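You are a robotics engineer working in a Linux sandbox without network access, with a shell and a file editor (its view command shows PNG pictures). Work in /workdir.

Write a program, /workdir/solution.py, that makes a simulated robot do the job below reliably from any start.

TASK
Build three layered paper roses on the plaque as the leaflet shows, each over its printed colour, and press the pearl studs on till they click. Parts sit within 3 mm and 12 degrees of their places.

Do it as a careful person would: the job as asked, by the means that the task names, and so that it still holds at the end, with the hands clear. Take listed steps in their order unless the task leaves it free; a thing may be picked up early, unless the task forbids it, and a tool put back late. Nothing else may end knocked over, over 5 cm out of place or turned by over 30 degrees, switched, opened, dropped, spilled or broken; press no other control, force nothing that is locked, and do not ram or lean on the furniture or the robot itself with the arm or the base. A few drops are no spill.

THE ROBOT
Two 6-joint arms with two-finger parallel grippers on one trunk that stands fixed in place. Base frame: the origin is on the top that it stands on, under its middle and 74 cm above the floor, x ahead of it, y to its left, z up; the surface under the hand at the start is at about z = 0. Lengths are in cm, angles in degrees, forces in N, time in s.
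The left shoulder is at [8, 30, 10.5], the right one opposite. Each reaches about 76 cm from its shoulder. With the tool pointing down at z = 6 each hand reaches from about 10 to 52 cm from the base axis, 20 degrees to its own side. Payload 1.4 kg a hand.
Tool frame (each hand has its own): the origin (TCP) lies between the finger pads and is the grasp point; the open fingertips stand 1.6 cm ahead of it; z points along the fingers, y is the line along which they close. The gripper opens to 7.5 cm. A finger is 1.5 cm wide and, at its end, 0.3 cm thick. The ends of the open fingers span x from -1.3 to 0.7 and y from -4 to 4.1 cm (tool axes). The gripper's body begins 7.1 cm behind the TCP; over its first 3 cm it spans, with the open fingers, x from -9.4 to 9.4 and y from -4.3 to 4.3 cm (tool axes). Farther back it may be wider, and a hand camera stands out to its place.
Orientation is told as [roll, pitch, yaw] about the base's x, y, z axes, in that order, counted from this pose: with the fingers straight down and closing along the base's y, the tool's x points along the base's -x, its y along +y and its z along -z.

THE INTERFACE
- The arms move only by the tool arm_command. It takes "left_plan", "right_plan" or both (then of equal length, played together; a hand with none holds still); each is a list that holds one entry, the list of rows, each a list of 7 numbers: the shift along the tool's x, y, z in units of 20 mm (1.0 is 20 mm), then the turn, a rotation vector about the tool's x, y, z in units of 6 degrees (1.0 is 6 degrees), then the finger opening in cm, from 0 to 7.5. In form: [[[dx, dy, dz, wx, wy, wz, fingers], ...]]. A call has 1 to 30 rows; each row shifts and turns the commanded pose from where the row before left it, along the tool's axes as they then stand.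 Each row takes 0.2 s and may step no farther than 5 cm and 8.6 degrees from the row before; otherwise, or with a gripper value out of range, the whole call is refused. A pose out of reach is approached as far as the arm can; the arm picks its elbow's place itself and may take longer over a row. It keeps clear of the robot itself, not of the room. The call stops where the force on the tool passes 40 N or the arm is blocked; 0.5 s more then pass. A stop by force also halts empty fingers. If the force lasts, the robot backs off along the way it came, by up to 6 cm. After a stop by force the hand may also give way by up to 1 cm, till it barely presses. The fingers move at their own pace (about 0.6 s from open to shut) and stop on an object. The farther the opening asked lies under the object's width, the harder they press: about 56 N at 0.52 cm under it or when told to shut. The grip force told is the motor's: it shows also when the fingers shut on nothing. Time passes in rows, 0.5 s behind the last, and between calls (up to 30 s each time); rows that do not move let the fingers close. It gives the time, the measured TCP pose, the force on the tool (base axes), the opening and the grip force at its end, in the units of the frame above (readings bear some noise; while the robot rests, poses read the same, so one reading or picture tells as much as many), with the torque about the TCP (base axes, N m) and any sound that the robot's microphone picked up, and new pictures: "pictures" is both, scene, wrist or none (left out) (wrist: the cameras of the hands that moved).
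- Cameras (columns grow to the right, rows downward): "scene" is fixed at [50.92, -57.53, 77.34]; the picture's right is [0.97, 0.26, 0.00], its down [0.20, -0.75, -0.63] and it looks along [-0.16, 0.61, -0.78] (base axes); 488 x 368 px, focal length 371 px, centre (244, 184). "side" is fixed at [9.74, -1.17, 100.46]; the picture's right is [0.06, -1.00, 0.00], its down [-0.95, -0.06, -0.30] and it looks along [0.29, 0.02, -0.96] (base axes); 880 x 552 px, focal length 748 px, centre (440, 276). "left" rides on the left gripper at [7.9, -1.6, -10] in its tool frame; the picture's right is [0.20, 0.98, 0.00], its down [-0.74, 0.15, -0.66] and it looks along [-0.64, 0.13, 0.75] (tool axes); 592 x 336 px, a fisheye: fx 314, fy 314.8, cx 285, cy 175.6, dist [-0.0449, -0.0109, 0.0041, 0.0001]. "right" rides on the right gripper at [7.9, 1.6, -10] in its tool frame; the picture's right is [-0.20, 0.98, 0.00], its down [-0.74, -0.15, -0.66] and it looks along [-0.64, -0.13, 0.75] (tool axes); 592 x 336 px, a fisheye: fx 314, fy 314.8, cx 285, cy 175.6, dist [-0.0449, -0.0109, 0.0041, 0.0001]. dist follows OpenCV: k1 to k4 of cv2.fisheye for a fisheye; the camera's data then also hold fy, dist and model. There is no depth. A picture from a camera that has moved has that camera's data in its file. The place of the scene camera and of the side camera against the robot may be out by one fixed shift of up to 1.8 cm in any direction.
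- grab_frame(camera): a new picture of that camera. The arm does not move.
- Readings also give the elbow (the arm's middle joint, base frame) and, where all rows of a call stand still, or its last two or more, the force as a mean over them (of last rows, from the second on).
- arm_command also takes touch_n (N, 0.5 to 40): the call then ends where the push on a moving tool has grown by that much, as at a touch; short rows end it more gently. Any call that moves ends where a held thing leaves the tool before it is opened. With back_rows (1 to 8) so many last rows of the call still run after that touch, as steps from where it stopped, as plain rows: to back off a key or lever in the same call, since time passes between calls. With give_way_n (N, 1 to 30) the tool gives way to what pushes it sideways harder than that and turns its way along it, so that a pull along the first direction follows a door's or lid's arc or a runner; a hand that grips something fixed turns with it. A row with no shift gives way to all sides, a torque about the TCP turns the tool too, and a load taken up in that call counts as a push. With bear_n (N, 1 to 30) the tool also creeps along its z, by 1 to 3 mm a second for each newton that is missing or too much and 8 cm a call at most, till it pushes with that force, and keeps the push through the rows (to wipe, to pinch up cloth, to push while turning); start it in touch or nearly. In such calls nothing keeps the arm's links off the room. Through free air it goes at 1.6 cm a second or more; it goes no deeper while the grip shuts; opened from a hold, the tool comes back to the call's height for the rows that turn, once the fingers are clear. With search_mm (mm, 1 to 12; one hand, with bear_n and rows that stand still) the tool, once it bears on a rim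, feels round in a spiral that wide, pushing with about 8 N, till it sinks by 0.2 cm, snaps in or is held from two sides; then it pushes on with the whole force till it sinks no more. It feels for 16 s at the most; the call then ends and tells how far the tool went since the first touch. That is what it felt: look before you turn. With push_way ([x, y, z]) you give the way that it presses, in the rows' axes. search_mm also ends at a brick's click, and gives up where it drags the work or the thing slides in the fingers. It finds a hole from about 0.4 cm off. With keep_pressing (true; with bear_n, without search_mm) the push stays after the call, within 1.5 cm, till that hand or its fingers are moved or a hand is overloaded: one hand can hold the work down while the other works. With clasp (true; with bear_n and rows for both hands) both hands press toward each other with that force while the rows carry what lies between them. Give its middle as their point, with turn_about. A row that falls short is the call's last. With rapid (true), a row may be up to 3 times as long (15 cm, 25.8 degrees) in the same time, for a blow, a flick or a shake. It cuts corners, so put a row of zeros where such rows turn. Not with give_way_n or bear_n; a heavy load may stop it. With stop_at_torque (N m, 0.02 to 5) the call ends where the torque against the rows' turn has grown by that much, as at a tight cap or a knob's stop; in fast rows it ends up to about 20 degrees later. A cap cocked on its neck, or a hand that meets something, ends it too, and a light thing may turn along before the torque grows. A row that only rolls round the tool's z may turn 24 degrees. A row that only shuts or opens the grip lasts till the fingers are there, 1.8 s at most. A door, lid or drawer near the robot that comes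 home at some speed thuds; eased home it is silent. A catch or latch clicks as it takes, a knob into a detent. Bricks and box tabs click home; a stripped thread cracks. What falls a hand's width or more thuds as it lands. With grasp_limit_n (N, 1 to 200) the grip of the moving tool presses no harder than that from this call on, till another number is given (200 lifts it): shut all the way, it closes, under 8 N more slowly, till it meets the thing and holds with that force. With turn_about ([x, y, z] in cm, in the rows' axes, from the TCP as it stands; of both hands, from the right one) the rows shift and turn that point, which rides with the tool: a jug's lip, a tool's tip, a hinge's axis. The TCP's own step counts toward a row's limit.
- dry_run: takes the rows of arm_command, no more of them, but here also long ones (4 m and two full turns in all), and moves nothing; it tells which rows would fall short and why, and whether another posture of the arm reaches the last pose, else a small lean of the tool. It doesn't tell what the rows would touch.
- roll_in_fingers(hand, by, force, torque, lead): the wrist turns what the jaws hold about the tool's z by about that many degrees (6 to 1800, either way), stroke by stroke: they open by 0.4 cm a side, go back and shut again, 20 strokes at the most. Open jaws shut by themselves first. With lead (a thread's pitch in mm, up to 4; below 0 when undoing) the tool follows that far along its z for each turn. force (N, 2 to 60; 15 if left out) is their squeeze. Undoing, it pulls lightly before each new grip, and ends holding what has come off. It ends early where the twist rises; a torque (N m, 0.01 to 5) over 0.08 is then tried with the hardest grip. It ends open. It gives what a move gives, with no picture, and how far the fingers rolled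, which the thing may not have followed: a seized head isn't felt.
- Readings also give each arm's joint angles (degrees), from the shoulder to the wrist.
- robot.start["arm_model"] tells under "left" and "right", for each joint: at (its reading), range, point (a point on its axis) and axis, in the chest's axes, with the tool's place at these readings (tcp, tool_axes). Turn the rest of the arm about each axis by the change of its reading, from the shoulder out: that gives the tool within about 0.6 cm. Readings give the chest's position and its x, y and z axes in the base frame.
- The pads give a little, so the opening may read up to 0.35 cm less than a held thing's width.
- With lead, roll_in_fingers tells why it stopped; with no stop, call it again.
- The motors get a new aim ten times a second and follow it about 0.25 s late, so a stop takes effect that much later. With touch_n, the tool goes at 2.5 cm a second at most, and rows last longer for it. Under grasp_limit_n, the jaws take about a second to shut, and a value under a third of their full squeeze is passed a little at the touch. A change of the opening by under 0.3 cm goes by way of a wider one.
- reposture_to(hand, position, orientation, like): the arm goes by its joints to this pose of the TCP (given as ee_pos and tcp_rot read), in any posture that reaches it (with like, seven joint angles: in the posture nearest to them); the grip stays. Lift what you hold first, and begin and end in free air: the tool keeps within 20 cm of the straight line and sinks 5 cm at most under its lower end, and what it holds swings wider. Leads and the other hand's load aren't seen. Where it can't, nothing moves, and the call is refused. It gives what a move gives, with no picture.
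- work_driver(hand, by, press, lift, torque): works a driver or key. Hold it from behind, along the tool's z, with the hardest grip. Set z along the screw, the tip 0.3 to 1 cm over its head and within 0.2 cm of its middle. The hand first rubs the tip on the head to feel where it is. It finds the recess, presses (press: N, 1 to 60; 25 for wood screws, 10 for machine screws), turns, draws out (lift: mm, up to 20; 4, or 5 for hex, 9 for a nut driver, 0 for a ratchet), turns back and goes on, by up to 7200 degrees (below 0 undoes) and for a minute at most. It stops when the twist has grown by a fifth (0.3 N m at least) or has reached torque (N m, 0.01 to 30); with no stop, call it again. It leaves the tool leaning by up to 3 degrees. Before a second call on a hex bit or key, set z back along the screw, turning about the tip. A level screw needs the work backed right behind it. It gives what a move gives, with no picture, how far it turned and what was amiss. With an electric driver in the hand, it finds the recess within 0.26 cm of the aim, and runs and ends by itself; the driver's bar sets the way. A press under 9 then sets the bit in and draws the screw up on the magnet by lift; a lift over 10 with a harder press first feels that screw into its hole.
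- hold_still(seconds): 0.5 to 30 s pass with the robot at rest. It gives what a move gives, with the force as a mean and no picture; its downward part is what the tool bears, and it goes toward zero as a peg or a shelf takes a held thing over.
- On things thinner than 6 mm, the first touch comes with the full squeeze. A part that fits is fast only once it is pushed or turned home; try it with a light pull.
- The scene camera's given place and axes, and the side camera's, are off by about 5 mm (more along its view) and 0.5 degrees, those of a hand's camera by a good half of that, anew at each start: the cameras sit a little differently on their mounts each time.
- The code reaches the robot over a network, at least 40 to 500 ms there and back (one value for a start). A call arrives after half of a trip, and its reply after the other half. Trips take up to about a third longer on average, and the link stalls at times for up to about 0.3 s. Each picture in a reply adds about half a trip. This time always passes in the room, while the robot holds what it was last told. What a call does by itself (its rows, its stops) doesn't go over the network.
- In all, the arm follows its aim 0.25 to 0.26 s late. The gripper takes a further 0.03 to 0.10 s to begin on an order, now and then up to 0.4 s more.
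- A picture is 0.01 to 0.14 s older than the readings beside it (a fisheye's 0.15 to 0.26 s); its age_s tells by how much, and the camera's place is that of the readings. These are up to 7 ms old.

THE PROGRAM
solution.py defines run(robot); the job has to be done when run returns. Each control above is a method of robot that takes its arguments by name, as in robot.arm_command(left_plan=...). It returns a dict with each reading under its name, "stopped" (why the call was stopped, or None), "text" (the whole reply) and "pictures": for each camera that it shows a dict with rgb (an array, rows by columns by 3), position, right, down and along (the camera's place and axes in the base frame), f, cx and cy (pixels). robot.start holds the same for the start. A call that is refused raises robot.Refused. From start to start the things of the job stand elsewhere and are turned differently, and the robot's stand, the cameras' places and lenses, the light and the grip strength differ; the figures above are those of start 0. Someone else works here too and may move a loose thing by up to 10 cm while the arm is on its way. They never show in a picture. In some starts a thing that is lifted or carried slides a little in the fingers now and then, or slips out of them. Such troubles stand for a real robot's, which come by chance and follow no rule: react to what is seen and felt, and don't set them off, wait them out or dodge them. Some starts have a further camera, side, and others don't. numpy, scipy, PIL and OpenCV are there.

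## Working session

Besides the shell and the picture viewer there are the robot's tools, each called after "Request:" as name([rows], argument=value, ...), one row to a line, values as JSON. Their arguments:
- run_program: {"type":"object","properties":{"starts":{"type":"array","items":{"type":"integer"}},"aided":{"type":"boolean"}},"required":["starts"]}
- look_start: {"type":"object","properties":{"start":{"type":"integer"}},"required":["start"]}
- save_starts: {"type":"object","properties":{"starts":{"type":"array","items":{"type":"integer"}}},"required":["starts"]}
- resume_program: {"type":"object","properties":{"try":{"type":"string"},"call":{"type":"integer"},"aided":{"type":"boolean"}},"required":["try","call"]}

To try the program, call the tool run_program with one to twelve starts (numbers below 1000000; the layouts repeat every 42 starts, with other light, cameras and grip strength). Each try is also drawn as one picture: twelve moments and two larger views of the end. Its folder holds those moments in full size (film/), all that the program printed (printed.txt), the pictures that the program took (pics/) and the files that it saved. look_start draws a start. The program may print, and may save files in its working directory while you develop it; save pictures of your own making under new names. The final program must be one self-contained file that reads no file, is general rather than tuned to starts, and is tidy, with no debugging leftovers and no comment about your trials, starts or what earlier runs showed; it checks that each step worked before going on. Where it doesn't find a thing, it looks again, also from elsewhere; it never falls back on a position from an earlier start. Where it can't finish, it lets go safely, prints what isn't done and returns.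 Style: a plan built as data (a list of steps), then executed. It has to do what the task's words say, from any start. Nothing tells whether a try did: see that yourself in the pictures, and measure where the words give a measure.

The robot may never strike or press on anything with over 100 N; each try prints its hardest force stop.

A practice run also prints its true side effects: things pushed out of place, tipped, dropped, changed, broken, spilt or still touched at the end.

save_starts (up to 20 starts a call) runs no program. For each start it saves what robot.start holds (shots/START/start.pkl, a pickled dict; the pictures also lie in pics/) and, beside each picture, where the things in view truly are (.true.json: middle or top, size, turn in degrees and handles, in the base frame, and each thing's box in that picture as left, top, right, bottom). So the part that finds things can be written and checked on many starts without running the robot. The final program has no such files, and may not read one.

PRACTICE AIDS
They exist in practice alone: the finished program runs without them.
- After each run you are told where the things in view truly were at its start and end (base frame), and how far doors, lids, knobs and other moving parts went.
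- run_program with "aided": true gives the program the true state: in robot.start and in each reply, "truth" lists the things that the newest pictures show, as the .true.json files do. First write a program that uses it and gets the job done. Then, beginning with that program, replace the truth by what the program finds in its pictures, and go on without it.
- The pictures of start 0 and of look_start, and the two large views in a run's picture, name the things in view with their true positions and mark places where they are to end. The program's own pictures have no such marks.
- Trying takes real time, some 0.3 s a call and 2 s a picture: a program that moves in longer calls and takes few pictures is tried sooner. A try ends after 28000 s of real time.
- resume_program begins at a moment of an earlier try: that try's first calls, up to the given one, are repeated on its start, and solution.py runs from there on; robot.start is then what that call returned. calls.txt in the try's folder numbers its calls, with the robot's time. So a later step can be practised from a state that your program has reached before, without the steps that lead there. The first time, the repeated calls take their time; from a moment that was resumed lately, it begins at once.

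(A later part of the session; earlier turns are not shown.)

```bash
cd /workdir && cat src/h_grasp.py
```

```text
# ---------------------------------------------------------------- choosing a grasp

# Where a part is held: the height on it, how far below that the fingertips end, its width there, the opening
# to come with, the force, and the step between the directions from which it can be held.
# A fallen stud is held like a ball, and an overturned paper part by its hub.
Grip = namedtuple("Grip", "height depth width opening force step")
GRIPS = {"leaf": Grip(0.25, 0.15, 1.5, 2.9, 10, 20), "large": Grip(1.55, 0.65, 5.6, 7.2, 4, 18),
         "medium": Grip(1.45, 0.65, 4.3, 5.9, 4, 18), "small": Grip(1.2, 0.44, 3.1, 4.6, 4, 18),
         "stud": Grip(0.85, 0.08, 1.4, 2.9, 25, 20), "ball": Grip(0.7, 0.25, 1.5, 3, 10, 20),
         "hub": Grip(0.33, 0.15, 1.5, 3.1, 10, 20)}
# The hand's tilts and their cost. Below zero it reaches farther, above zero nearer to the robot.
FINE_TILTS = {0: 0, 10: 0.2, -10: 1, -20: 3}
LOOSE_TILTS = {**FINE_TILTS, 22: 1.5, 32: 2.5, 40: 10, -28: 5, -36: 8, -42: 12}
TILTS = {**LOOSE_TILTS, 58: 16, -58: 16, 76: 20, -76: 20}
# A leaf pair's width between fingers that come so many degrees askew of its waist.
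LEAF_WIDTHS = {0: 1.5, 20: 2.9, 40: 4.5, 60: 5.9}
DETOUR, SLIDING = 3, 8  # the costs of setting a part down to take it anew, and of sliding it to a better place

# A way to take a part, or with shift to slide it. hold is the tool's pose in the part's frame.
Grasp = namedtuple("Grasp", "cost arm part grip hold joints direct shift", defaults=(False, None))


def skew(kind, around):
    return abs(wrap(around, 180)) if kind == "leaf" else 0


def grip_for(kind, around):
    width = LEAF_WIDTHS[skew(kind, around)]
    return GRIPS[kind]._replace(width=width, opening=width + 1.5, force=3) if skew(kind, around) else GRIPS[kind]


def hold(kind, tilt, around):
    """The tool's pose in the frame of a part that it holds. A steep hand goes deeper, but not into the floor."""
    grip, steep = GRIPS[kind], tilt not in FINE_TILTS
    turned = turn(Z * around * DEG) @ turn(Y * tilt * DEG) @ TOOL_DOWN
    aside = np.clip(tilt / 60, -0.3, 0.3) * (steep or kind == "stud")
    tool = pose(turned, Z * grip.height) @ pose(at=[aside, 0, grip.depth + 0.2 * steep - FINGERTIP])
    return raised(tool, max(0, -carry(tool, finger_points(0))[:, 2].min()))


def handle(part):
    """The name of the grip that takes a part as it lies, and the pose of the piece that is gripped."""
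    if part.fallen and part.kind == "stud":
        return "ball", pose(turn(Z * np.arctan2(part.frame[1, 2], part.frame[0, 2])), part.middle - part.shape.middle)
    if lean(part.frame) > 100 * DEG:
        return "hub", part.frame @ pose(turn(Y * np.pi), Z * (HUB_HEIGHT + 0.08))
    return part.kind, part.frame


def righting_tilt(held):
    """The hand's tilt that brings a held part nearest to upright."""
    return np.arctan2(held[0, 2], -held[2, 2])


def left_leaning(held):
    """How far a held part still leans when the hand tilts as much as it can to set it down."""
    return lean(pose(turn(Y * np.clip(righting_tilt(held), -46 * DEG, 46 * DEG)) @ TOOL_DOWN) @ held)


def hand_room(room, tool, things):
    """How far the hand's body stays from these points and from what is under it."""
    middles = carry(tool, HAND_BALLS[:, :3])
    ground = np.maximum(room.floor(middles), CLUTTER_HEIGHT * room.cluttered[cells(middles)])
    return (np.c_[norm(middles[:, None] - things, axis=2), middles[:, 2] - ground] - HAND_BALLS[:, 3:]).min()


def finger_room(tool, grip, things, floor):
    """How far the fingers stay from the tops of these points and, roughly, from the floor."""
    fingers = carry(tool, np.concatenate([finger_points(width) for width in np.linspace(grip.width, grip.opening, 3)]))
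    apart = fingers[fingers[:, 2] < 6, None] - things[norm(things - tool[:3, 3], axis=1) < 9]
    apart[..., 2] = np.maximum(apart[..., 2], 0)
    return min(norm(apart, axis=2).min(initial=1), fingers[:, 2].min() - floor + 0.85)


def effort(room, arm, tool, opening, spare=4 * DEG):
    """How awkward a pose is for an arm; infinite where it can't or mustn't take it."""
    joints = arm.solve(raised(tool, 1), spare)
    if joints is None:
        return np.inf
    free = room.clearance(arm, joints, opening) - 0.6
    if free < 0.5:
        return np.inf
    cramped = max(0, -joints[1] / DEG - 10) / 8 + max(0, 44 - joints[2] / DEG) / 5
    return max(0, 3 - free) + cramped + joints[4] ** 2 * 2 + joints[5] ** 2 / 4


def blindness(room, tool):
    """The cost of looking along the plaque from its middle pin, where neither of its ends is well in view."""
    by_plaque = inverse(room.plaque) @ tool
    return 12 * max(0, abs(by_plaque[0, 0]) - 0.7) * (norm(by_plaque[:2, 3] - PINS["yellow"]) < 2)


def stances(room, arm, kind, frame, tilts=FINE_TILTS):
    """The effort of each way (tilt, around) in which an arm can hold a part at this pose."""
    ways = itertools.product(tilts, range(0, 360, GRIPS[kind].step))
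    tools = {(tilt, around): frame @ hold(kind, tilt, around)
             for tilt, around in ways if skew(kind, around) in ([0] if tilts is FINE_TILTS else LEAF_WIDTHS)}
    efforts = {way: effort(room, arm, tool, grip_for(kind, way[1]).opening) + blindness(room, tool) * (kind != "leaf")
               for way, tool in tools.items()}
    return {way: cost for way, cost in efforts.items() if cost < np.inf}


def grasps(room, arms, part, things, at_pin):
    """All ways to pick a part up, by pin. at_pin holds the arms' stances there; a direct grasp serves there too."""
    things = things[norm(things - part.place, axis=1) < 20]
    period = 360 // part.shape.lobes if part.shape.lobes else GRIPS[part.kind].step
    found, (name, frame) = {pin: [] for pin in at_pin}, handle(part)
    floor = part.shape.bottom(part.frame) if part.fallen else room.floor(part.place)
    tilts = TILTS if lean(frame) > 30 * DEG else LOOSE_TILTS
    for arm in arms:
        far = norm(part.place[:2] - arm.linkage.base) > 50
        doubtful = part.fallen or part.kind == "stud" and (far or room.from_edges(part.place) < 1.3)
        for (tilt, around), cost in stances(room, arm, name, frame, tilts).items():
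            grip, tool = grip_for(name, around), frame @ hold(name, tilt, around)
            holding, free = inverse(part.frame) @ tool, finger_room(tool, grip, things, floor)
            if free < 0.12 or hand_room(room, tool, things) < 0.3:
                continue
            cost += 30 * max(0, 0.85 - free) ** 2 + TILTS[tilt] / 2 + skew(name, around) / 12
            cost += 0.6 * max(0, left_leaning(inverse(holding)) / DEG - 12)
            for pin, ways in at_pin.items():
                onward = [(there + TILTS[way[0]], taker is arm and way[0] == tilt and (way[1] - around) % period == 0)
                          for taker in arms for way, there in ways[taker].items()]
                direct = min((there for there, same in onward if same and not doubtful), default=np.inf)
                anew = DETOUR + min(onward, default=[np.inf])[0]
                if anew < np.inf:
                    joints = arm.solve(raised(tool, 1))
                    found[pin].append(Grasp(cost + min(direct, anew), arm, part, grip, holding, joints, direct <= anew))
    return found


def sliding_ways(room, part, things):
    """The few best shifts that take a part to more room, past other things; short ones on a tray, which may follow."""
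    def free(shift):
        return nearest.query((outline + shift)[:, :2])[0].min()

    def cost(shift):
        place = part.place + shift
        reach = min(norm(place[:2] - base) for base in room.bases)
        tight = 2 * min(free(shift), 2) + 0.8 * min(room.gaps(place[None])[0], 10)
        return 0.2 * norm(shift) + 0.5 * max(0, reach - 48) - tight

    nearest = KDTree(things[things[:, 2] > part.place[2] - 0.3, :2])
    outline, least = carry(part.frame, part.shape.corners), 0.5
    lengths = (2.5,) if room.floor(part.place) else (2.5, 5, 7.5)
    shifts = [shift for length in lengths for shift in ring(length, 0, 24)
              if nearest.query(np.linspace(part.place, part.place + shift, 20)[:, :2])[0].min() > 1.1
              and all(free(step) > min(free(0) - 0.15, least) for step in np.linspace(0, shift, 20))]
    return sorted(shifts, key=cost)[:4]


def slides(room, arms, part, things):
    """Ways to slide a part to more room, with the shut fingertips on its hub."""
    grip, fingers, found = GRIPS[part.kind]._replace(width=0, opening=0), finger_points(0), []
    can_slide = part.shape.lobes and lean(part.frame) < 50 * DEG and part.shape.bottom(part.frame) < 1
    shifts = sliding_ways(room, part, things) if can_slide else []
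    things, hub = things[norm(things - part.place, axis=1) < 25], carry(part.frame, Z * HUB_HEIGHT)
    for angles in itertools.product((0, 20, -20, 35, -35), (0, 20, -20, 38, -38), range(0, 360, 30)):
        turned = pose(Rotation.from_euler("yxz", angles, degrees=True).as_matrix() @ TOOL_DOWN)
        lowest = min(carry(turned, fingers), key=lambda point: point[2])
        tool = pose(turned, hub - Z * lowest[2] - (lowest + carry(turned, TIP)) * [0.5, 0.5, 0])
        for arm in arms:
            first = effort(room, arm, tool, 0)
            for rank, shift in enumerate(shifts if first < np.inf else []):
                end = pose(at=shift) @ tool
                cost = SLIDING + first + effort(room, arm, end, 0) / 2 + norm(angles[:2]) / 25 + rank / 2
                if cost < np.inf and all(min(hand_room(room, at, things), finger_room(at, grip, things, -1)) > 0.5
                                         for at in (tool, end)):
                    found.append(Grasp(cost, arm, part, grip, inverse(part.frame) @ tool, arm.solve(raised(tool, 1)),
                                       shift=shift))
                    break
    return found


def free_spots(room, parts, arms, goal, on_tray):
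    """Places to set a part down on, those handiest for these arms and the goal first. on_tray favours the trays."""
    spots = MAP[::4, ::4].reshape(-1, 3)
    open_ground = ndimage.distance_transform_edt(room.top & ~room.cluttered)[::4, ::4].ravel() * CELL
    free = [open_ground, room.from_edges(spots), outside(room.plaque, PLAQUE_HALF, spots), room.gaps(spots) - 5]
    free += [norm(spots - part.place, axis=1) - part.shape.radius for part in parts]
    free = np.min(free, axis=0)
    cost = np.max([abs(norm(spots[:, :2] - arm.linkage.base, axis=1) - 31) for arm in arms], axis=0)
    cost = np.maximum(cost, 5) - 3 * np.minimum(free, 6) + norm(spots - goal, axis=1) / 12
    cost -= on_tray * (room.floor(spots) > 0)
    return [spots[k] + Z * room.floor(spots[k]) for k in np.argsort(cost) if free[k] > 3.8][:120]


def ways_down(room, arm, spot, things):
    """The cost and the tool's pose for each way in which an arm can rest its load on this spot."""
    shape, needed, ways = arm.load.shape, righting_tilt(arm.held) / DEG, []
    grip = GRIPS[arm.load.kind]._replace(width=arm.width, opening=WIDE_OPEN if abs(needed) > 85 else arm.width + 1.5)
    for tilt, around in itertools.product({np.clip(needed, -most, most) for most in (22, 34, 42, 48, 54)},
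                                          range(0, 360, 20)):
        turned = pose(turn(Z * around * DEG) @ turn(Y * tilt * DEG) @ TOOL_DOWN)
        tool = pose(turned, spot - [*carry(turned @ arm.held, shape.middle)[:2], shape.bottom(turned @ arm.held)])
        cost = effort(room, arm, tool, arm.width) + (min(abs(needed), 48) - abs(tilt)) / 2
        free = cost < np.inf and hand_room(room, tool, things) > 0.5 and finger_room(tool, grip, things, -1) > 0.6
        ways.append((cost if free else np.inf, tool))
    return ways
```

```bash
cd /workdir && sed -n 1,260p src/i_build.py
```

```text
# ---------------------------------------------------------------- keeping track of things

ROUGH_PLAQUE = (scatter(2, 0.07, 0.1), (12, 8, 4, 2))
KNOWN_PLAQUE = (scatter([0.5, 0.5, 0.2], 0.006, 0.02), (16, 8, 4, 2))
WELL_SEEN = 0.1  # a sighting that is worth less may be of something else


def overhead(tool):
    """The tool's pose straight above, at the height for travelling."""
    return raised(tool, max(2, TRAVEL_HEIGHT + 0.2 - carry(tool, TIP)[2]))


class Scout:
    """Moves the arms about and knows where the plaque and the loose parts are."""

    def __init__(self, robot):
        self.arms = left, right = Arm(robot, "left"), Arm(robot, "right")
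        left.partner, right.partner = right, left
        self.room, self.parts, self.missed, self.deadline = None, [], [], 0
        self.built = {colour: [] for colour in PINS}

    def clock(self):
        return max(arm.reply["clock"] for arm in self.arms)

    def rest_pose(self, arm):
        return np.radians([65 * arm.linkage.side, 0, 85, 80, 0, 0])

    def parked(self, arm):
        return abs(arm.joints - self.rest_pose(arm)).max() < 8 * DEG

    def park(self, arm):
        if not self.parked(arm):
            self.travel(arm, self.rest_pose(arm))

    def travel(self, arm, joints, **options):
        """Takes an arm to these joints; where it finds no way, it draws in and tries once more."""
        for _ in range(0 if joints is None else 2):
            arm.take_stock()
            route = next(filter(arm.can_follow, self.room.routes(arm, joints)), None)
            if route is None:
                arm.move(drawn_in(arm.joints, 1))
            elif arm.move(*route, **options):
                return
        raise Trouble(f"the {arm.name} arm has no way there")

    def go(self, arm, joints, **options):
        if self.clock() > self.deadline:
            raise Hopeless("it takes too long")
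        self.park(arm.partner)
        self.travel(arm, joints, **options)

    def see_plaque(self, view, guesses=()):
        """The plaque's pose in the camera frame and its spread, wherever it is in the view; or None."""
        heights = {colour: 0.6 * len(kinds) for colour, kinds in self.built.items()}
        return find_plaque(view, [*guesses, *spot_plaque(view, heights)], self.bare(), *ROUGH_PLAQUE)

    def bare(self):
        return [colour for colour, kinds in self.built.items() if len(kinds) < 2]

    def sweep(self, arm, way):
        """Raw pictures all around an arm, with its fingers at several openings."""
        side, views = arm.linkage.side, []
        for swing, opening in zip(np.linspace(110, -59, 8), (7.5, 7.5, 5, 2.5, 0, 0, 0, 0)):
            arm.move(np.radians([swing * side, 5, 73, 82, -35 * side * way, 90 * side * way]), opening=opening)
            views.append(arm.snap())
        arm.move(self.rest_pose(arm))
        return views

    def survey(self):
        """Looks over the whole table, and calibrates both arms and their cameras on the plaque."""
        def sight(fresh, guesses=()):
            views.extend(fresh)
            fits = [(view, self.see_plaque(view, guesses)) for view in fresh]
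            sightings.extend((view.arm, view.joints, *fit) for view, fit in fits if fit)

        def map_room():
            plaque = calibrate(self.arms, sightings)
            for view in views:
                view.frame = view.arm.tool_at(view.joints) @ view.arm.mount
            self.room = Room(views, [arm.linkage.base for arm in self.arms], plaque)

        views, sightings = [], []
        for arm in self.arms:
            arm.move(np.radians([0, 5, 73, 82, 0, 0]), self.rest_pose(arm))
        for arm in self.arms:
            raw = self.sweep(arm, 1)
            arm.mount, arm.balance = find_mount(arm.mount, raw), white_balance(raw)
            sight([arm.develop(view) for view in raw])
        for arm in self.arms:
            if not sightings:
                sight([arm.develop(view) for view in self.sweep(arm, -1)])
        if not sightings:
            raise Trouble("the plaque isn't to be seen")
        map_room()
        for arm in self.arms:
            for joints in most_unlike(self.room.vantages(arm, self.room.plaque[:3, 3], (24, 32, 42))[:12], 3):
                self.go(arm, joints)
                sight([arm.look()], [self.room.plaque])
        map_room()
        for view in views:
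            self.parts = merge(self.parts, spot_parts(view, self.room, self.built))

    def notice_plaque(self, view):
        """Notes the plaque's pose in this view, if it is clearly seen; tells if so."""
        fit = self.see_plaque(view, [self.room.plaque])
        if fit and np.trace(fit[1][:2, :2]) < 0.15 ** 2:
            view.plaque = view.frame @ fit[0]
            if norm(offset(self.room.plaque, view.plaque) * [1, 1, 0, 0, 0, 10]) > 1.5:
                self.room.plaque = levelled(view.plaque, PLAQUE_TOP)
        return view.plaque is not None

    def was_missed(self, part):
        """Whether a hand has already come in vain for such a part at this place."""
        return any(other.is_a(part.kind, part.tint) and norm((other.place - part.place)[:2]) < 2
                   for other in self.missed)

    def notice(self, view):
        """Brings the list of loose parts up to date with this view; gives the parts in it."""
        self.notice_plaque(view)
        self.room.trays = [fit_tray(view, tray) for tray in self.room.trays]
        found = [part for part in spot_parts(view, self.room, self.built) if part.measured or not self.was_missed(part)]
        self.parts = merge([part for part in self.parts if not plainly_in(view, part)], found)
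        return found

    def look_at(self, place, arms, choice=0, distances=(32, 26, 42)):
        """A view of this place from above, by the handiest arm that can; or None. Each choice is from elsewhere."""
        for arm in sorted(arms, key=lambda arm: abs(norm(place[:2] - arm.linkage.base) - 25)):
            vantages = most_unlike(self.room.vantages(arm, place, distances)[:20], choice + 1, arm.eye_at)
            if vantages:
                self.go(arm, vantages[-1], opening=0, **({} if arm.load else {"grasp_limit_n": 200}))
                return arm.look()
        return None

    def lying(self, kind, tint):
        """The loose parts of this sort, the best seen first. One that has fallen has to be dealt with before all."""
        parts = sorted((part for part in self.parts if part.is_a(kind, tint)), key=lambda part: -part.worth)
        return [part for part in parts if part.fallen] or [part for part in parts if part.worth > WELL_SEEN] or parts

    def mounted(self):
        return [Part(kind, tint_of(kind, colour), self.room.plaque @ seat(kind, colour), 1)
                for colour, kinds in self.built.items() for kind in kinds]

    def things(self, but=None):
        """Points on all that lies on the table."""
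        loose = [carry(part.frame, part.shape.corners) for part in self.parts if part is not but]
        roses = [carry(part.frame, part.shape.solid) for part in self.mounted()]
        return np.concatenate([self.room.edges(), *loose, *roses])

    def gather_clues(self, kind, tint, near, least):
        """Looks for a part near a place from at least so many sides, and from more where there is a sign of it."""
        def may_lie(places):
            apart = (norm(places[:, None] - others, axis=2) > 1.3).all(1)
            on_table = self.room.top[cells(places)] & (self.room.gaps(places) > 0)
            return apart & on_table & (norm(places - near, axis=1) < 15)

        others = np.reshape([part.place for part in self.parts + self.mounted() if part.is_a(kind, tint)], (-1, 3))
        clues, place = [], near
        for choice in range(6):
            view = self.look_at(place, self.arms, choice, (25, 30, 38))
            if view is None:
                break
            if self.notice_plaque(view):
                view.frame = self.room.plaque @ inverse(view.plaque) @ view.frame
            clues.append(Clues(view, SHAPES[kind], tint, may_lie))
            best, joined = max(clues, key=Clues.certainty), sum(one.view.plaque is not None for one in clues)
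            if best.certainty() > 0.7:
                place, least = best.guesses[0][:3, 3], 6 if 0 < joined < 3 else 4
            if len(clues) >= least:
                break
        return clues

    def examine(self, kind, tint, near, least=5):
        """Finds a part that may lie in any way near a place; gives it, or None."""
        self.parts = [part for part in self.parts if not part.is_a(kind, tint) or norm((part.place - near)[:2]) > 2.5]
        clues = self.gather_clues(kind, tint, near, least)
        found = clues and locate(clues, self.room)
        if not found:
            return None
        part = Part(kind, tint, found[0], 1, True, found[1])
        off_plaque = outside(self.room.plaque, PLAQUE_HALF, part.place) > part.shape.radius
        if kind == "stud" and off_plaque:
            turned = stud_attitude(clues, part) if self.room.from_edges(part.place) > 2 else pose()
            part.frame, part.by_plaque = levelled(part.frame, self.room.floor(part.place)) @ turned, None
        if off_plaque and lean(part.frame) < 8 * DEG and not self.was_missed(part):
            part = Part(kind, tint, levelled(part.frame, self.room.floor(part.place)), 0.15)
        self.parts = [other for other in self.parts if other.tint != tint or norm(other.place - part.place) > 2]
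        self.parts.append(part)
        return part

    def follow(self, part, view):
        """Gives a fallen part its pose against the hand in this view; tells if it is still there.

        One that was found again where it had been missed may be mostly hidden from here.
        """
        with_plaque = part.by_plaque is not None and self.notice_plaque(view)
        frame, play = (view.plaque @ part.by_plaque, 0.15) if with_plaque else (part.frame, 1.4)
        support, part.frame = match_place(Clues(view, part.shape, part.tint), frame, play)
        return support > (0.15 if self.was_missed(part) else 0.45)

    def look_again(self, kind, tint, least):
        """Examines, once each, the places where a sighting of at least this worth was missed; tells if it found one."""
        for part in reversed(self.missed):
            if part.is_a(kind, tint) and part.worth > least:
                part.worth = 0
                if self.examine(kind, tint, part.place, 3):
                    return True
        return False

    def search(self, kind, tint, near):
        """Looks for a part: where it was missed, at others of its tint that were poorly seen, then all over."""
        if self.look_again(kind, tint, WELL_SEEN) or self.lying(kind, tint) or self.look_again(kind, tint, 0.06):
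            return
        doubtful = [part.place for part in self.parts if part.tint == tint and part.worth < WELL_SEEN]
        grid = [place for place in MAP[40::40, 20::40].reshape(-1, 3) if self.room.top[cells(place)]]
        grid.sort(key=lambda place: norm(place - near))
        stops = [(near, 0), (near, 1)] + [(place, 0) for place in doubtful + grid] + [(place, 1) for place in grid]
        for place, choice in stops:
            view = self.look_at(place, self.arms, choice)
            if view and self.notice(view) and self.lying(kind, tint):
                return
        if not any(self.examine(kind, tint, place, 2) for place in [self.room.plaque[:3, 3], *grid]):
            raise Hopeless("it isn't to be found")

    def refind_plaque(self, arm, first=0):
        """Looks from well above for the plaque, wherever it is by now; gives the view."""
        for choice in range(first, first + 3):
            view = self.look_at(self.room.plaque[:3, 3], [arm], choice)
            fit = view and self.see_plaque(view, [self.room.plaque])
            if fit:
                view.plaque = view.frame @ fit[0]
                self.room.plaque = levelled(view.plaque, PLAQUE_TOP)
                return view
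        raise Trouble("the plaque isn't to be seen")

    def track_plaque(self, view):
        """Finds the plaque's pose as it is against the hand in this view; gives the view."""
        fit = find_plaque(view, [self.room.plaque], self.bare(), *KNOWN_PLAQUE)
        if not fit or np.trace(fit[1][:2, :2]) > 0.15 ** 2:
            raise PlaqueMoved("the plaque isn't where it was")
        view.plaque = view.frame @ fit[0]
        self.room.plaque = levelled(view.plaque, PLAQUE_TOP)
        return view


# ---------------------------------------------------------------- building

# Depths on the pin: the one that shows a part to be on it, and the least and most at which it is let go.
# Then how much the fingers open.
Release = namedtuple("Release", "sure least most opening")
RELEASES = {"leaf": Release(0.55, 0.85, 0.85, 0.6), "large": Release(0.44, 0.7, 0.7, 0.8),
            "medium": Release(0.26, 0.4, 0.62, 0.8), "small": Release(0.16, 0.27, 0.42, 0.9),
            "stud": Release(0.26, 0.4, 0.4, 0.45)}
# From which turn on its pin a layer is turned back, and how much higher it is pinched then, above what lies below.
STRAIGHTENING = {"leaf": (7 * DEG, 0.1), "large": (7 * DEG, 0), "medium": (9 * DEG, 0.45), "small": (9 * DEG, 0.3)}


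def layer_turns(view, colour, kinds):
    """How far each layer of a rose is turned on its pin."""
```

```bash
cd /workdir && cat x_res.py; cat x_a.py; ls runs/043_start129 runs/043_start129/film | head -40; cat runs/043_start129/printed.txt | head -20
```

```text
# development only: a Builder as it was at a call of an earlier try
def restore(robot,d,n,built):
    L,s=_pk.load(open('/workdir/runs/'+d+'/log.pkl','rb'))
    class Rb: start=s
    b=Builder(Rb);A={a.name:a for a in b.arms}
    for l in L[:n]:
        if 'frame' in l: a=A[l['arm']];a.mount,a.balance,a.error=l['mount'],l['balance'],l['error']
        if 'room' in l: b.room=Room.__new__(Room);b.room.__dict__.update(l['room'])
        if 'held' in l: b.H=l['held']
        if 'left_ee_pos' in l['r']:
            for a in A.values():
                a.note(l['r']);a.robot=robot;a.aim=a.joints
                if a.name+'_plan' in l['kw']: a.opening=l['kw'][a.name+'_plan'][0][-1][6]
    b.built={c:list(SHAPES)[:k] for c,k in zip(PINS,built)};b.deadline=b.clock()+900
    return b
def _run(robot):
    robot.grab_frame(camera='right');robot.arm_command(**RELAX);robot.arm_command(right_plan=[[[0.]*6+[0]]*4],grasp_limit_n=3);r=robot.arm_command(right_plan=[[[0.]*6+[1.7]]*4])
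    b=restore(robot,'035_start70',1018,(5,5,5));a=b.arms[1];a.note(r);a.opening=1.7
    a.take_stock();b.rise(a);b.clicked.update(pink=True,yellow=True)
    for k,c,t in((None,'purple',0),('small','yellow',22),('medium','pink',-15),('small','purple',-15),('large','yellow',12)):
        b.deadline=b.clock()+900
        try:
            if k: b.straighten(k,c,t*DEG)
            b.secure('stud',c)
        except (Trouble,Hopeless) as e: print(c,e)
runs/043_start129:
calls.txt
film
film.png
log.pkl
pics
printed.txt
solution.py
trace.txt

runs/043_start129/film:
00_0s.png
01_52s.png
02_123s.png
03_199s.png
04_312s.png
05_483s.png
06_779s.png
07_963s.png
08_1187s.png
09_1471s.png
10_1815s.png
11_2155s.png
yellow leaf: the hand can't bring it to the pin as it holds it; trying again
purple stud: no hand gets to it; trying again
purple stud: no hand gets to it; trying again
purple stud: no hand gets to it; trying again
purple stud: no hand gets to it; trying again
purple stud: no hand gets to it; trying again
purple stud: no hand gets to it; trying again
Not done: mount stud purple: it takes too long
Not done: secure stud purple: it isn't on its pin
cpu 231 pics 453
```

```bash
cd /workdir && sed -n 260,620p src/i_build.py
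```

```text
    """How far each layer of a rose is turned on its pin."""
    rose = ndimage.binary_fill_holes(tinted(cv2.GaussianBlur(view.rgb, (0, 0), 1), colour))
    rose, free, turns = cv2.erode(rose.astype(np.uint8), np.ones((5, 5))), view.free, {}
    for kind in reversed(kinds):
        shape, frame = SHAPES[kind], view.plaque @ seat(kind, colour)
        if kind in ("medium", "small"):
            view.free = free & rose
            turns[kind] = nested_turn(view, shape, inverse(view.frame) @ frame)
        else:
            view.free = free
            turns[kind] = rim_support(view, shape, inverse(view.frame) @ frame)[1]
        free = free & (1 - cv2.dilate(silhouette(view, shape, frame), np.ones((5, 5))))
    return turns


class Builder(Scout):
    """Picks parts up and puts them on the pins."""

    def __init__(self, robot):
        super().__init__(robot)
        self.clicked = dict.fromkeys(PINS, False)
        self.last_seen, self.failed, self.first_held = None, [], None

    def choose(self, kind, colour, habit):
        """The best grasp of a part for this pin, or None. habit favours grasps near the arm's present posture."""
        def cost(grasp):
            tried = sum(np.exp(-norm(grasp.joints - joints) ** 2 / 0.2) for joints in self.failed)
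            return grasp.cost + habit * norm(grasp.joints - grasp.arm.joints) + 3 * tried

        def total(order):
            first, *others = (ways[part][pin] for part, pin in zip(order, pins))
            return 1.02 * min(map(cost, first), default=50) + sum(min([50] + [g.cost for g in rest]) for rest in others)

        tint = tint_of(kind, colour)
        pins = [colour] + [pin for pin in PINS if pin != colour != tint and kind not in self.built[pin]]
        at_pin = {pin: {arm: stances(self.room, arm, kind, self.room.plaque @ on_tip(kind, pin))
                        for arm in self.arms} for pin in pins}
        ways = {}
        for part in self.lying(kind, tint)[:len(pins)]:
            if kind == "stud":
                self.room.trays = [clear_of(tray, part.middle) for tray in self.room.trays]
            ways[part] = grasps(self.room, self.arms, part, self.things(but=part), at_pin)
        part = min(itertools.permutations(ways), key=total)[0]
        self.last_seen = part.place
        easy = sorted((grasp for grasp in ways[part][colour] if cost(grasp) < SLIDING), key=cost)[:12]
        grasp = next(filter(self.can_take, easy), None) if len(self.failed) < 3 else None
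        if grasp is None:
            every = ways[part][colour] + slides(self.room, self.arms, part, self.things(but=part))
            grasp = next(filter(self.can_take, sorted(every, key=cost)[:60]), None)
        if grasp is None:
            self.parts.remove(part)
            self.missed.append(part)
        return grasp

    def can_take(self, grasp):
        """Whether the robot lets the arm go to a grasp, and a little nearer to its own body still."""
        arm, tool = grasp.arm, grasp.part.frame @ grasp.hold
        nearer = pose(at=1.2 * self.room.toward_robot(grasp.part.place) - 0.3 * Z) @ tool
        goals = [arm.approach(frame) for frame in (overhead(tool), overhead(nearer), nearer, tool)]
        self.park(arm.partner)
        return arm.can_follow([drawn_in(arm.joints, 1), drawn_in(grasp.joints, 1), *goals])

    def fetch(self, kind, colour):
        """Goes to a part for this pin and takes it, wherever it lies by now; gives the grasp."""
        tint, in_view = tint_of(kind, colour), []
        for attempt in range(10):
            if not any(part.worth > WELL_SEEN for part in self.lying(kind, tint)):
                self.search(kind, tint, self.last_seen)
            grasp = self.choose(kind, colour, 0.1 + attempt ** 2 * bool(in_view))
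            if grasp is None:
                in_view = []
                continue
            arm, tool = grasp.arm, grasp.part.frame @ grasp.hold
            above = arm.approach(overhead(tool))
            away = offset(arm.tool, arm.tool_at(above))
            self.failed.append(grasp.joints)
            if grasp.part in in_view and norm(away[:3]) < 2.5 and norm(away[3:]) < 40 * DEG:
                (self.pick_up if grasp.shift is None else self.slide)(grasp)
                self.failed.clear()
                return grasp
            self.go(arm, above, opening=grasp.grip.opening, grasp_limit_n=200)
            self.failed.pop()
            in_view = self.look_under(arm, grasp.part)
        raise Trouble("no hand gets to it")

    def look_under(self, arm, part):
        """Looks at a part that should be under the hand; gives the parts that are seen."""
        view = arm.look()
        if part.fallen and self.follow(part, view):
            self.room.trays = [fit_tray(view, tray) for tray in self.room.trays]
            return [part]
        self.parts.remove(part)
        found = self.notice(view)
        if not any(other.is_a(part.kind, part.tint) and norm(other.place - part.place) < 4 for other in found):
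            self.missed.append(part)
        return found

    def miss(self, grasp, text):
        """Gives the trouble of a failed grasp. A fallen part is looked for anew, any other at every second miss."""
        if grasp.part in self.parts and (grasp.part.fallen or len(self.failed) % 2 == 0):
            self.parts.remove(grasp.part)
            self.missed.append(grasp.part)
        return Trouble(text)

    def reach_down(self, grasp, on_plaque=None):
        """Lowers the fingers to their place at a part, which is loose or has a pose on the plaque; gives the part."""
        arm, part = grasp.arm, grasp.part
        for _ in range(3):
            arm.move(arm.approach(raised(part.frame @ grasp.hold, 1.5)), opening=grasp.grip.opening)
            if on_plaque is not None:
                part.frame = self.track_plaque(arm.look()).plaque @ on_plaque
            elif part.fallen:
                part = self.follow(part, arm.look()) and part
            else:
                part = part.refit(arm.look(), scatter([0.15, 0.15, 0.04], 0.01, 0.02))
            if not part:
                raise self.miss(grasp, "it isn't under the hand")
            goal = carry(part.frame @ grasp.hold, TIP)
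            if norm((goal - carry(arm.tool, TIP))[:2]) < 0.6:
                break
        arm.creep(TIP, goal + Z * 0.45, ANY_WAY, 0.25, 2, 0.7)
        arm.creep(TIP, goal, ANY_WAY, 0.11, 4, 0.2 * grasp.grip.depth)
        arm.relax()
        if not arm.creep(TIP, goal, ANY_WAY, 0.35, 2, 0.2):
            arm.relax()
            raise self.miss(grasp, "the fingers don't get down to it")
        return part

    def slide(self, grasp):
        arm, part = grasp.arm, self.reach_down(grasp)
        steps = np.linspace(0, grasp.shift, int(norm(grasp.shift) / 0.8)) - 0.7 * Z
        arm.move(*[arm.approach(pose(at=step) @ arm.tool) for step in steps], loaded=True)
        arm.relax()
        self.rise(arm)
        grasp.part.frame = pose(at=grasp.shift) @ part.frame

    def pick_up(self, grasp):
        arm, part, grip = grasp.arm, self.reach_down(grasp), grasp.grip
        held = inverse(arm.tool) @ part.frame
        held[:3, 3] -= Y * carry(held, Z * grip.height)[1]
        before, narrowest = arm.tool, min(grip.width, GRIPS[part.kind].width)
        for _ in range(3):
            arm.command([], opening=0, rest=8, grasp_limit_n=grip.force)
            if arm.width < narrowest + 0.15:
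                break
        if not narrowest - 0.45 < arm.width < grip.width + 0.45:
            raise self.miss(grasp, "the fingers missed it")
        self.parts.remove(grasp.part)
        arm.load, arm.held = part, held
        self.watch_load(arm, np.hypot([0.15, 0.06, 0.04], offset(before, arm.tool)[:3]), 3 * DEG, 0)
        arm.move(arm.approach(raised(arm.tool, 1.5)), arm.approach(overhead(arm.tool)))
        self.watch_load(arm)
        self.first_held = arm.held

    def watch_load(self, arm, shift=(0.1, 0.04, 0.3), tilt=6 * DEG, least=0.8):
        """Looks how the part sits in the fingers; a change under least pixels is noise. Gives the view."""
        part = arm.load
        if arm.width < 0.3:
            arm.lose_load()
        view = arm.look()
        part.frame = arm.tool @ arm.held
        tilt, enough = (tilt, 0.5) if part.shape.lobes else (0.005, 0.72)
        axes = block_diag(*[arm.held[:3, :3]] * 2)
        fitted = not part.fallen and part.refit(view, axes.T @ scatter(shift, tilt, tilt) @ axes, enough=enough)
        if fitted:
            before, after = (view.pixels(carry(state.frame, part.shape.corners)) for state in (part, fitted))
            if norm(after - before, axis=1).mean() > least:
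                arm.load, arm.held = fitted, inverse(arm.tool) @ fitted.frame
        return view

    def let_go(self, arm, wide=False):
        arm.relax()
        opening = WIDE_OPEN if wide else min(arm.width + RELEASES[arm.load.kind].opening, WIDE_OPEN)
        for _ in range(3):
            arm.command([], opening=opening, rest=4)
            if arm.width > opening - 0.15:
                break
        arm.load = None
        self.rise(arm)

    def rise(self, arm):
        arm.creep(TIP, carry(arm.tool, TIP) + Z * 1.2, ANY_WAY, 0.5, 2)
        arm.move(arm.approach(raised(overhead(arm.tool), 0.5), 45 * DEG))

    def set_down(self, arm, colour):
        """Lays the held part on free ground from where it can be taken to its pin, as upright as the hand can.

        A fallen stud goes on a dark tray, against which it shows whether it stands.
        """
        part, pin, things = arm.load, carry(self.room.plaque, [*PINS[colour], 0]), self.things()
        taker = min(self.arms, key=lambda other: abs(norm(pin[:2] - other.linkage.base) - 28))
        ways, on_tray = [], 15 * (part.kind == "stud" and part.fallen)
        for spot in free_spots(self.room, self.parts + self.missed, [arm] if on_tray else [arm, taker], pin, on_tray):
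            ways += ways_down(self.room, arm, spot, things)
            cost, tool = min(ways, key=lambda way: way[0])
            if cost < 4 + len(ways) / 800:
                break
        if not ways or cost == np.inf:
            raise Trouble("there is no room to set it down")
        floor = part.shape.bottom(tool @ arm.held)
        self.go(arm, arm.approach(overhead(tool)))
        self.watch_load(arm)
        tool = raised(tool, floor + (0.2 if part.fallen else 0.05) - part.shape.bottom(tool @ arm.held))
        arm.move(arm.approach(raised(tool, 0.75)))
        arm.settle(tool, 1, 0.1, arm.held[:3, 3], tries=4)
        frame = arm.tool @ arm.held
        self.let_go(arm, wide=lean(frame) > 40 * DEG)
        self.parts.append(Part(part.kind, part.tint, levelled(frame, floor), 0.15))

    def sight_pin(self, arm, colour):
        """Where the pin's tip is from the held part's hole."""
        view = self.watch_load(arm, least=0.8 if arm.load.shape.lobes else 3.2)
        part = arm.load
        if part.kind == "stud":
            shifted = norm(offset(self.first_held, arm.held)[:3]) > 0.2 and not arm.snapped
        else:
            shifted = part.kind != "leaf" and hole_shift(view, inverse(arm.mount) @ arm.held) > 0.17
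        if shifted:
            raise Trouble("it has shifted in the fingers")
        view.free &= 1 - cv2.dilate(silhouette(view, part.shape, part.frame), np.ones((9, 9)))
        return carry(self.track_plaque(view).plaque, [*PINS[colour], PIN_HEIGHT]) - (arm.tool @ arm.held)[:3, 3]

    def shift_load(self, arm, shift, means, within, tries=8):
        hole = arm.held[:3, 3]
        return arm.creep(hole, carry(arm.tool, hole) + shift, means, within, tries)

    def bring_over_pin(self, arm, colour):
        """Takes the held part, turned as the leaflet shows, to just over the tip of its pin."""
        def over(height):
            tip = self.room.plaque @ on_tip(arm.load.kind, colour)
            tools = [tip @ pose(turn(Z * angle)) @ inverse(arm.held) for angle in np.arange(0, 6.28, period)]
            costs = [effort(self.room, arm, tool, arm.width, 2 * DEG) + blindness(self.room, tool)
                     + habit * norm(offset(arm.tool, tool)[3:]) for tool in tools]
            if min(costs) == np.inf:
                raise Trouble("the hand can't bring it to the pin as it holds it")
            return raised(tools[np.argmin(costs)], height)

        period, habit = arm.load.shape.period, 0
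        for _ in range(3):
            self.go(arm, arm.approach(overhead(over(0) @ pose(at=-2.5 * X))))
            try:
                self.sight_pin(arm, colour)
                break
            except PlaqueMoved:
                self.refind_plaque(arm)
        habit = 5
        arm.move(arm.approach(over(1.5)))
        arm.settle(over(1.1), 0.2, 0.25, arm.held[:3, 3], tries=3)
        arm.relax()

    def line_up(self, arm, colour):
        """Steers the hole onto the arc along which the shoulder lowers it to the pin; gives the way left."""
        for _ in range(7):
            tip, way = self.sight_pin(arm, colour), arm.jacobian(arm.held[:3, 3])[:3, 1]
            miss = tip - way * tip[2] / way[2]
            if tip[2] > -0.25 and norm(miss) > 0.15:
                self.shift_load(arm, tip + Z * 0.5, UPRIGHT, 0.15, 3)
            elif tip[2] < -0.85:
                self.shift_load(arm, miss, SIDEWAYS, 0.08, 4)
                self.shift_load(arm, tip + Z * 0.6, UPRIGHT, 0.22, 2)
            else:
                self.shift_load(arm, miss, SIDEWAYS, 0.04)
                if norm(miss) < 0.1:
                    break
        return tip

    def headroom(self, arm):
        """How deep the held part can go on its pin before the fingertips come near the petals below."""
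        level = list(SHAPES).index(arm.load.kind) - 1
        below = HUB_HEIGHT * level + list(SHAPES.values())[level].height if level >= 0 else 0
        fingers = carry(arm.tool, finger_points(arm.width + RELEASES[arm.load.kind].opening))
        return PIN_HEIGHT + fingers[:, 2].min() - (arm.tool @ arm.held)[2, 3] - below - 0.28

    def thread(self, arm, colour):
        """Slips the held part over the tip of its pin."""
        sure, least, most, _ = RELEASES[arm.load.kind]
        for _ in range(3):
            self.bring_over_pin(arm, colour)
            self.shift_load(arm, self.line_up(arm, colour) - Z * min(0.18, least / 2), UPRIGHT, 0.15, 2)
            depth = np.clip(self.headroom(arm), least, most)
            self.shift_load(arm, self.sight_pin(arm, colour) - Z * depth, ANY_WAY, 0.09, 0 if arm.snapped else 3)
            if arm.snapped:
                return
            tip = self.sight_pin(arm, colour)
            if tip[2] > sure and norm(tip[:2]) < 0.25 and lean(arm.tool @ arm.held) < 12 * DEG:
                self.shift_load(arm, Z * max(0, tip[2] - max(self.headroom(arm), least)), UPRIGHT, 0.1, 2)
                return
            self.shift_load(arm, Z * 1.0, UPRIGHT, 0.3, 3)
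        raise Trouble("it doesn't go over the pin")

    def confirm(self, arm, kind, colour):
        """Makes sure that a part sits on its pin, from here or else from farther off; gives the view."""
        for attempt in range(3):
            try:
                view = self.refind_plaque(arm, attempt - 1) if attempt else self.track_plaque(arm.look())
            except PlaqueMoved:
                continue
            seated = view.plaque @ raised(seat(kind, colour), 0.15 * (kind == "stud"))
            inside = view.sample(view.pixels(carry(seated, [SHAPES[kind].inside])))
            bare = kind == "stud" and tinted(inside, colour).mean() > 0.5
            if not bare and rim_support(view, SHAPES[kind], inverse(view.frame) @ seated)[0] > 0.7:
                return view
        raise Dropped("it doesn't sit on its pin", carry(self.room.plaque, [*PINS[colour], 0]))

    def go_over_pin(self, kind, colour):
        """Takes the handiest hand, open, to above a pin; gives its arm."""
        frame = self.room.plaque @ on_tip(kind, colour)
        ways = [(cost + TILTS[way[0]] + 0.8 * self.parked(arm), way, arm)
                for arm in self.arms for way, cost in stances(self.room, arm, "stud", frame).items()]
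        if not ways:
            raise Trouble("no hand gets to the pin")
        _, way, arm = min(ways, key=lambda entry: entry[0])
        self.go(arm, arm.approach(overhead(frame @ hold("stud", *way))), opening=WIDE_OPEN, grasp_limit_n=200)
        return arm

    def straighten(self, kind, colour, turned):
        """Pinches a layer that is turned on its pin and turns it back."""
        on_plaque = seat(kind, colour) @ pose(turn(Z * turned))
        part = Part(kind, tint_of(kind, colour), self.room.plaque @ on_plaque, 1)
        things, grip, ways = self.things(), GRIPS[kind]._replace(opening=GRIPS[kind].width + 0.7, depth=0.1), []
        things = things[norm((things - part.place)[:, :2], axis=1) > 3.7]
        for arm in self.arms:
            for (tilt, around), cost in stances(self.room, arm, kind, part.frame).items():
                holding = raised(hold(kind, tilt, around), STRAIGHTENING[kind][1])
                cost += 3 * TILTS[tilt] + 30 * max(0, 0.85 - finger_room(part.frame @ holding, grip, things, 0)) ** 2
                ways.append(Grasp(cost, arm, part, grip, holding, None))
        if not ways:
            raise Trouble("no hand gets to it")
        grasp = min(ways, key=lambda way: way.cost)
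        arm, grasp.arm.snapped = grasp.arm, self.clicked[colour]
        self.go(arm, arm.approach(overhead(part.frame @ grasp.hold)), opening=grip.opening, grasp_limit_n=200)
        frame = self.reach_down(grasp, on_plaque).frame
        backs = [frame @ pose(turn(-Z * turned * share)) @ inverse(frame) for share in (0.25, 0.5, 0.75, 1)]
        with contextlib.suppress(Dropped):
            arm.command([], opening=grip.width - 0.5, rest=8, grasp_limit_n=3)
            arm.move(*[arm.approach(back @ arm.tool) for back in backs], loaded=True)
        arm.load, arm.held = part, inverse(grasp.hold)
        self.let_go(arm)
        self.clicked[colour] = arm.snapped

    def press(self, arm, colour):
        """Leans on a stud with the shut fingertips, a little harder each time, till it clicks."""
        top = np.r_[PINS[colour], PIN_HEIGHT + SHAPES["stud"].height - 0.35]
        point = np.array([0.05 - np.clip(1.2 * arm.tool[2, 0], -0.4, 0.4), 0, FINGERTIP])
        tool = pose(arm.tool, carry(self.room.plaque, top)) @ pose(at=-point)
        arm.snapped = False
        arm.command([], opening=0, rest=6, grasp_limit_n=GRIPS["stud"].force)
        arm.move(arm.approach(raised(tool, 1.1)))
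        arm.relax()
        for _ in range(3):
            goal, way = carry(self.track_plaque(arm.look()).plaque, top), arm.jacobian(point)[:3, 1]
            above = goal + way * (carry(arm.tool, point) - goal)[2] / way[2]
            near = norm(above - carry(arm.tool, point)) < 0.4
            arm.creep(point, above, SIDEWAYS, 0.07)
            if near:
                break
        arm.creep(point, goal, UPRIGHT, 0.15, 2)
        for _ in range(16):
            if not arm.snapped:
                arm.command([arm.aim - arm.jacobian(point)[2] * [0, 1, 1, 0, 0, 0] * 0.011 * DEG])
        arm.relax()
```

View /workdir/runs/043_start129/film.png

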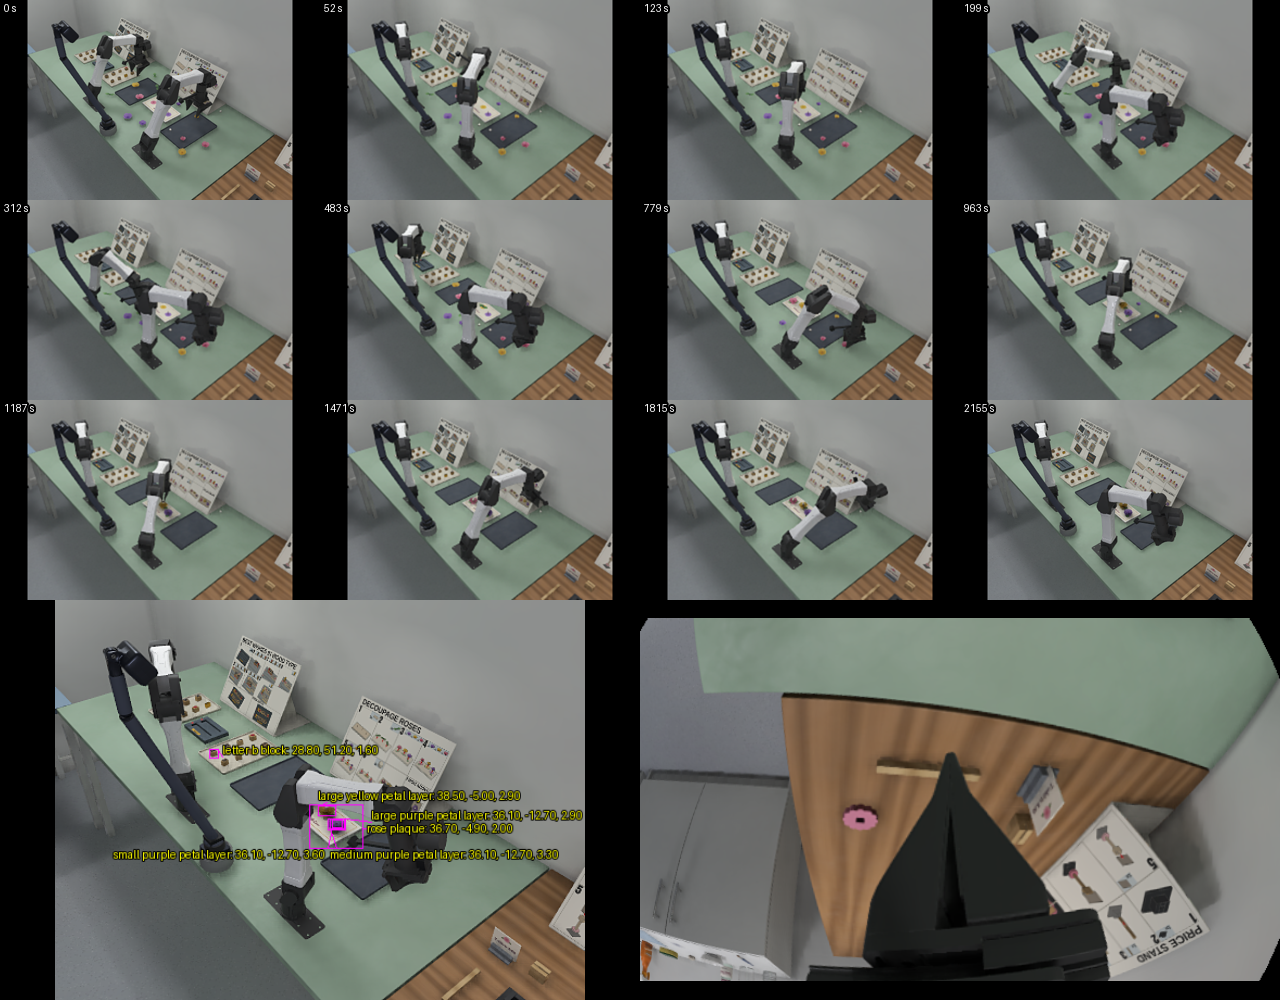

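```bash
cd /workdir && grep -n "stud" runs/043_start129/trace.txt | grep -v "search\|EXAMINE" | head -30 | cut -c1-200; cat show.py; rm -f tmp/m.png; python show.py 043_start129 f 1054-1090
```

```text
406:#887 MOUNT stud pink
426:#929 SECURE stud pink
433:#933 MOUNT stud yellow
458:#985 SECURE stud yellow
473:#1008 MOUNT stud purple
654:#1976 SECURE stud purple
from dev import *
d=glob.glob('runs/'+sys.argv[1])[0];A,V,LOG=replay(d);mode=sys.argv[2];T=[]
want=lambda n:any((int(a.split('-')[0])<=n<=int(a.split('-')[-1])) for a in sys.argv[3:])
for v in V:
    if not want(v.n): continue
    pts=[]
    for k,t,G in v.log.get('fits',[]):
        px=v.lens.pixels(carry(G,SHAPES[k].corners));pts.append(((SHAPES[k].outline(px)[0]@px)[::2],(255,0,0)))
    if 'plaque' in v.log:
        pts.append((v.lens.pixels(carry(v.log['plaque'],np.r_[border_points()[0][::2],[[*p,PIN_HEIGHT] for p in PINS.values()]])),(0,0,255)))
    x,y=np.round(v.lens.pixels(carry(inverse(v.arm.mount),Z*1.8))).astype(int);rgb=v.rgb.clip(0,255)
    im=crop(rgb,0,0,592,336,1,.8,0,pts) if mode=='f' else crop(rgb,x-49,y-49,x+49,y+49,3,.7,0,pts) if mode=='z' else crop(rgb,x-98,max(0,y-98),x+98,y+98,1.5,.7,0,pts)
    cv2.putText(im,str(v.n),(3,14),0,.5,(0,0,255));T.append(im)
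mont(T,3 if mode=='f' else 6,'tmp/m.png')
```

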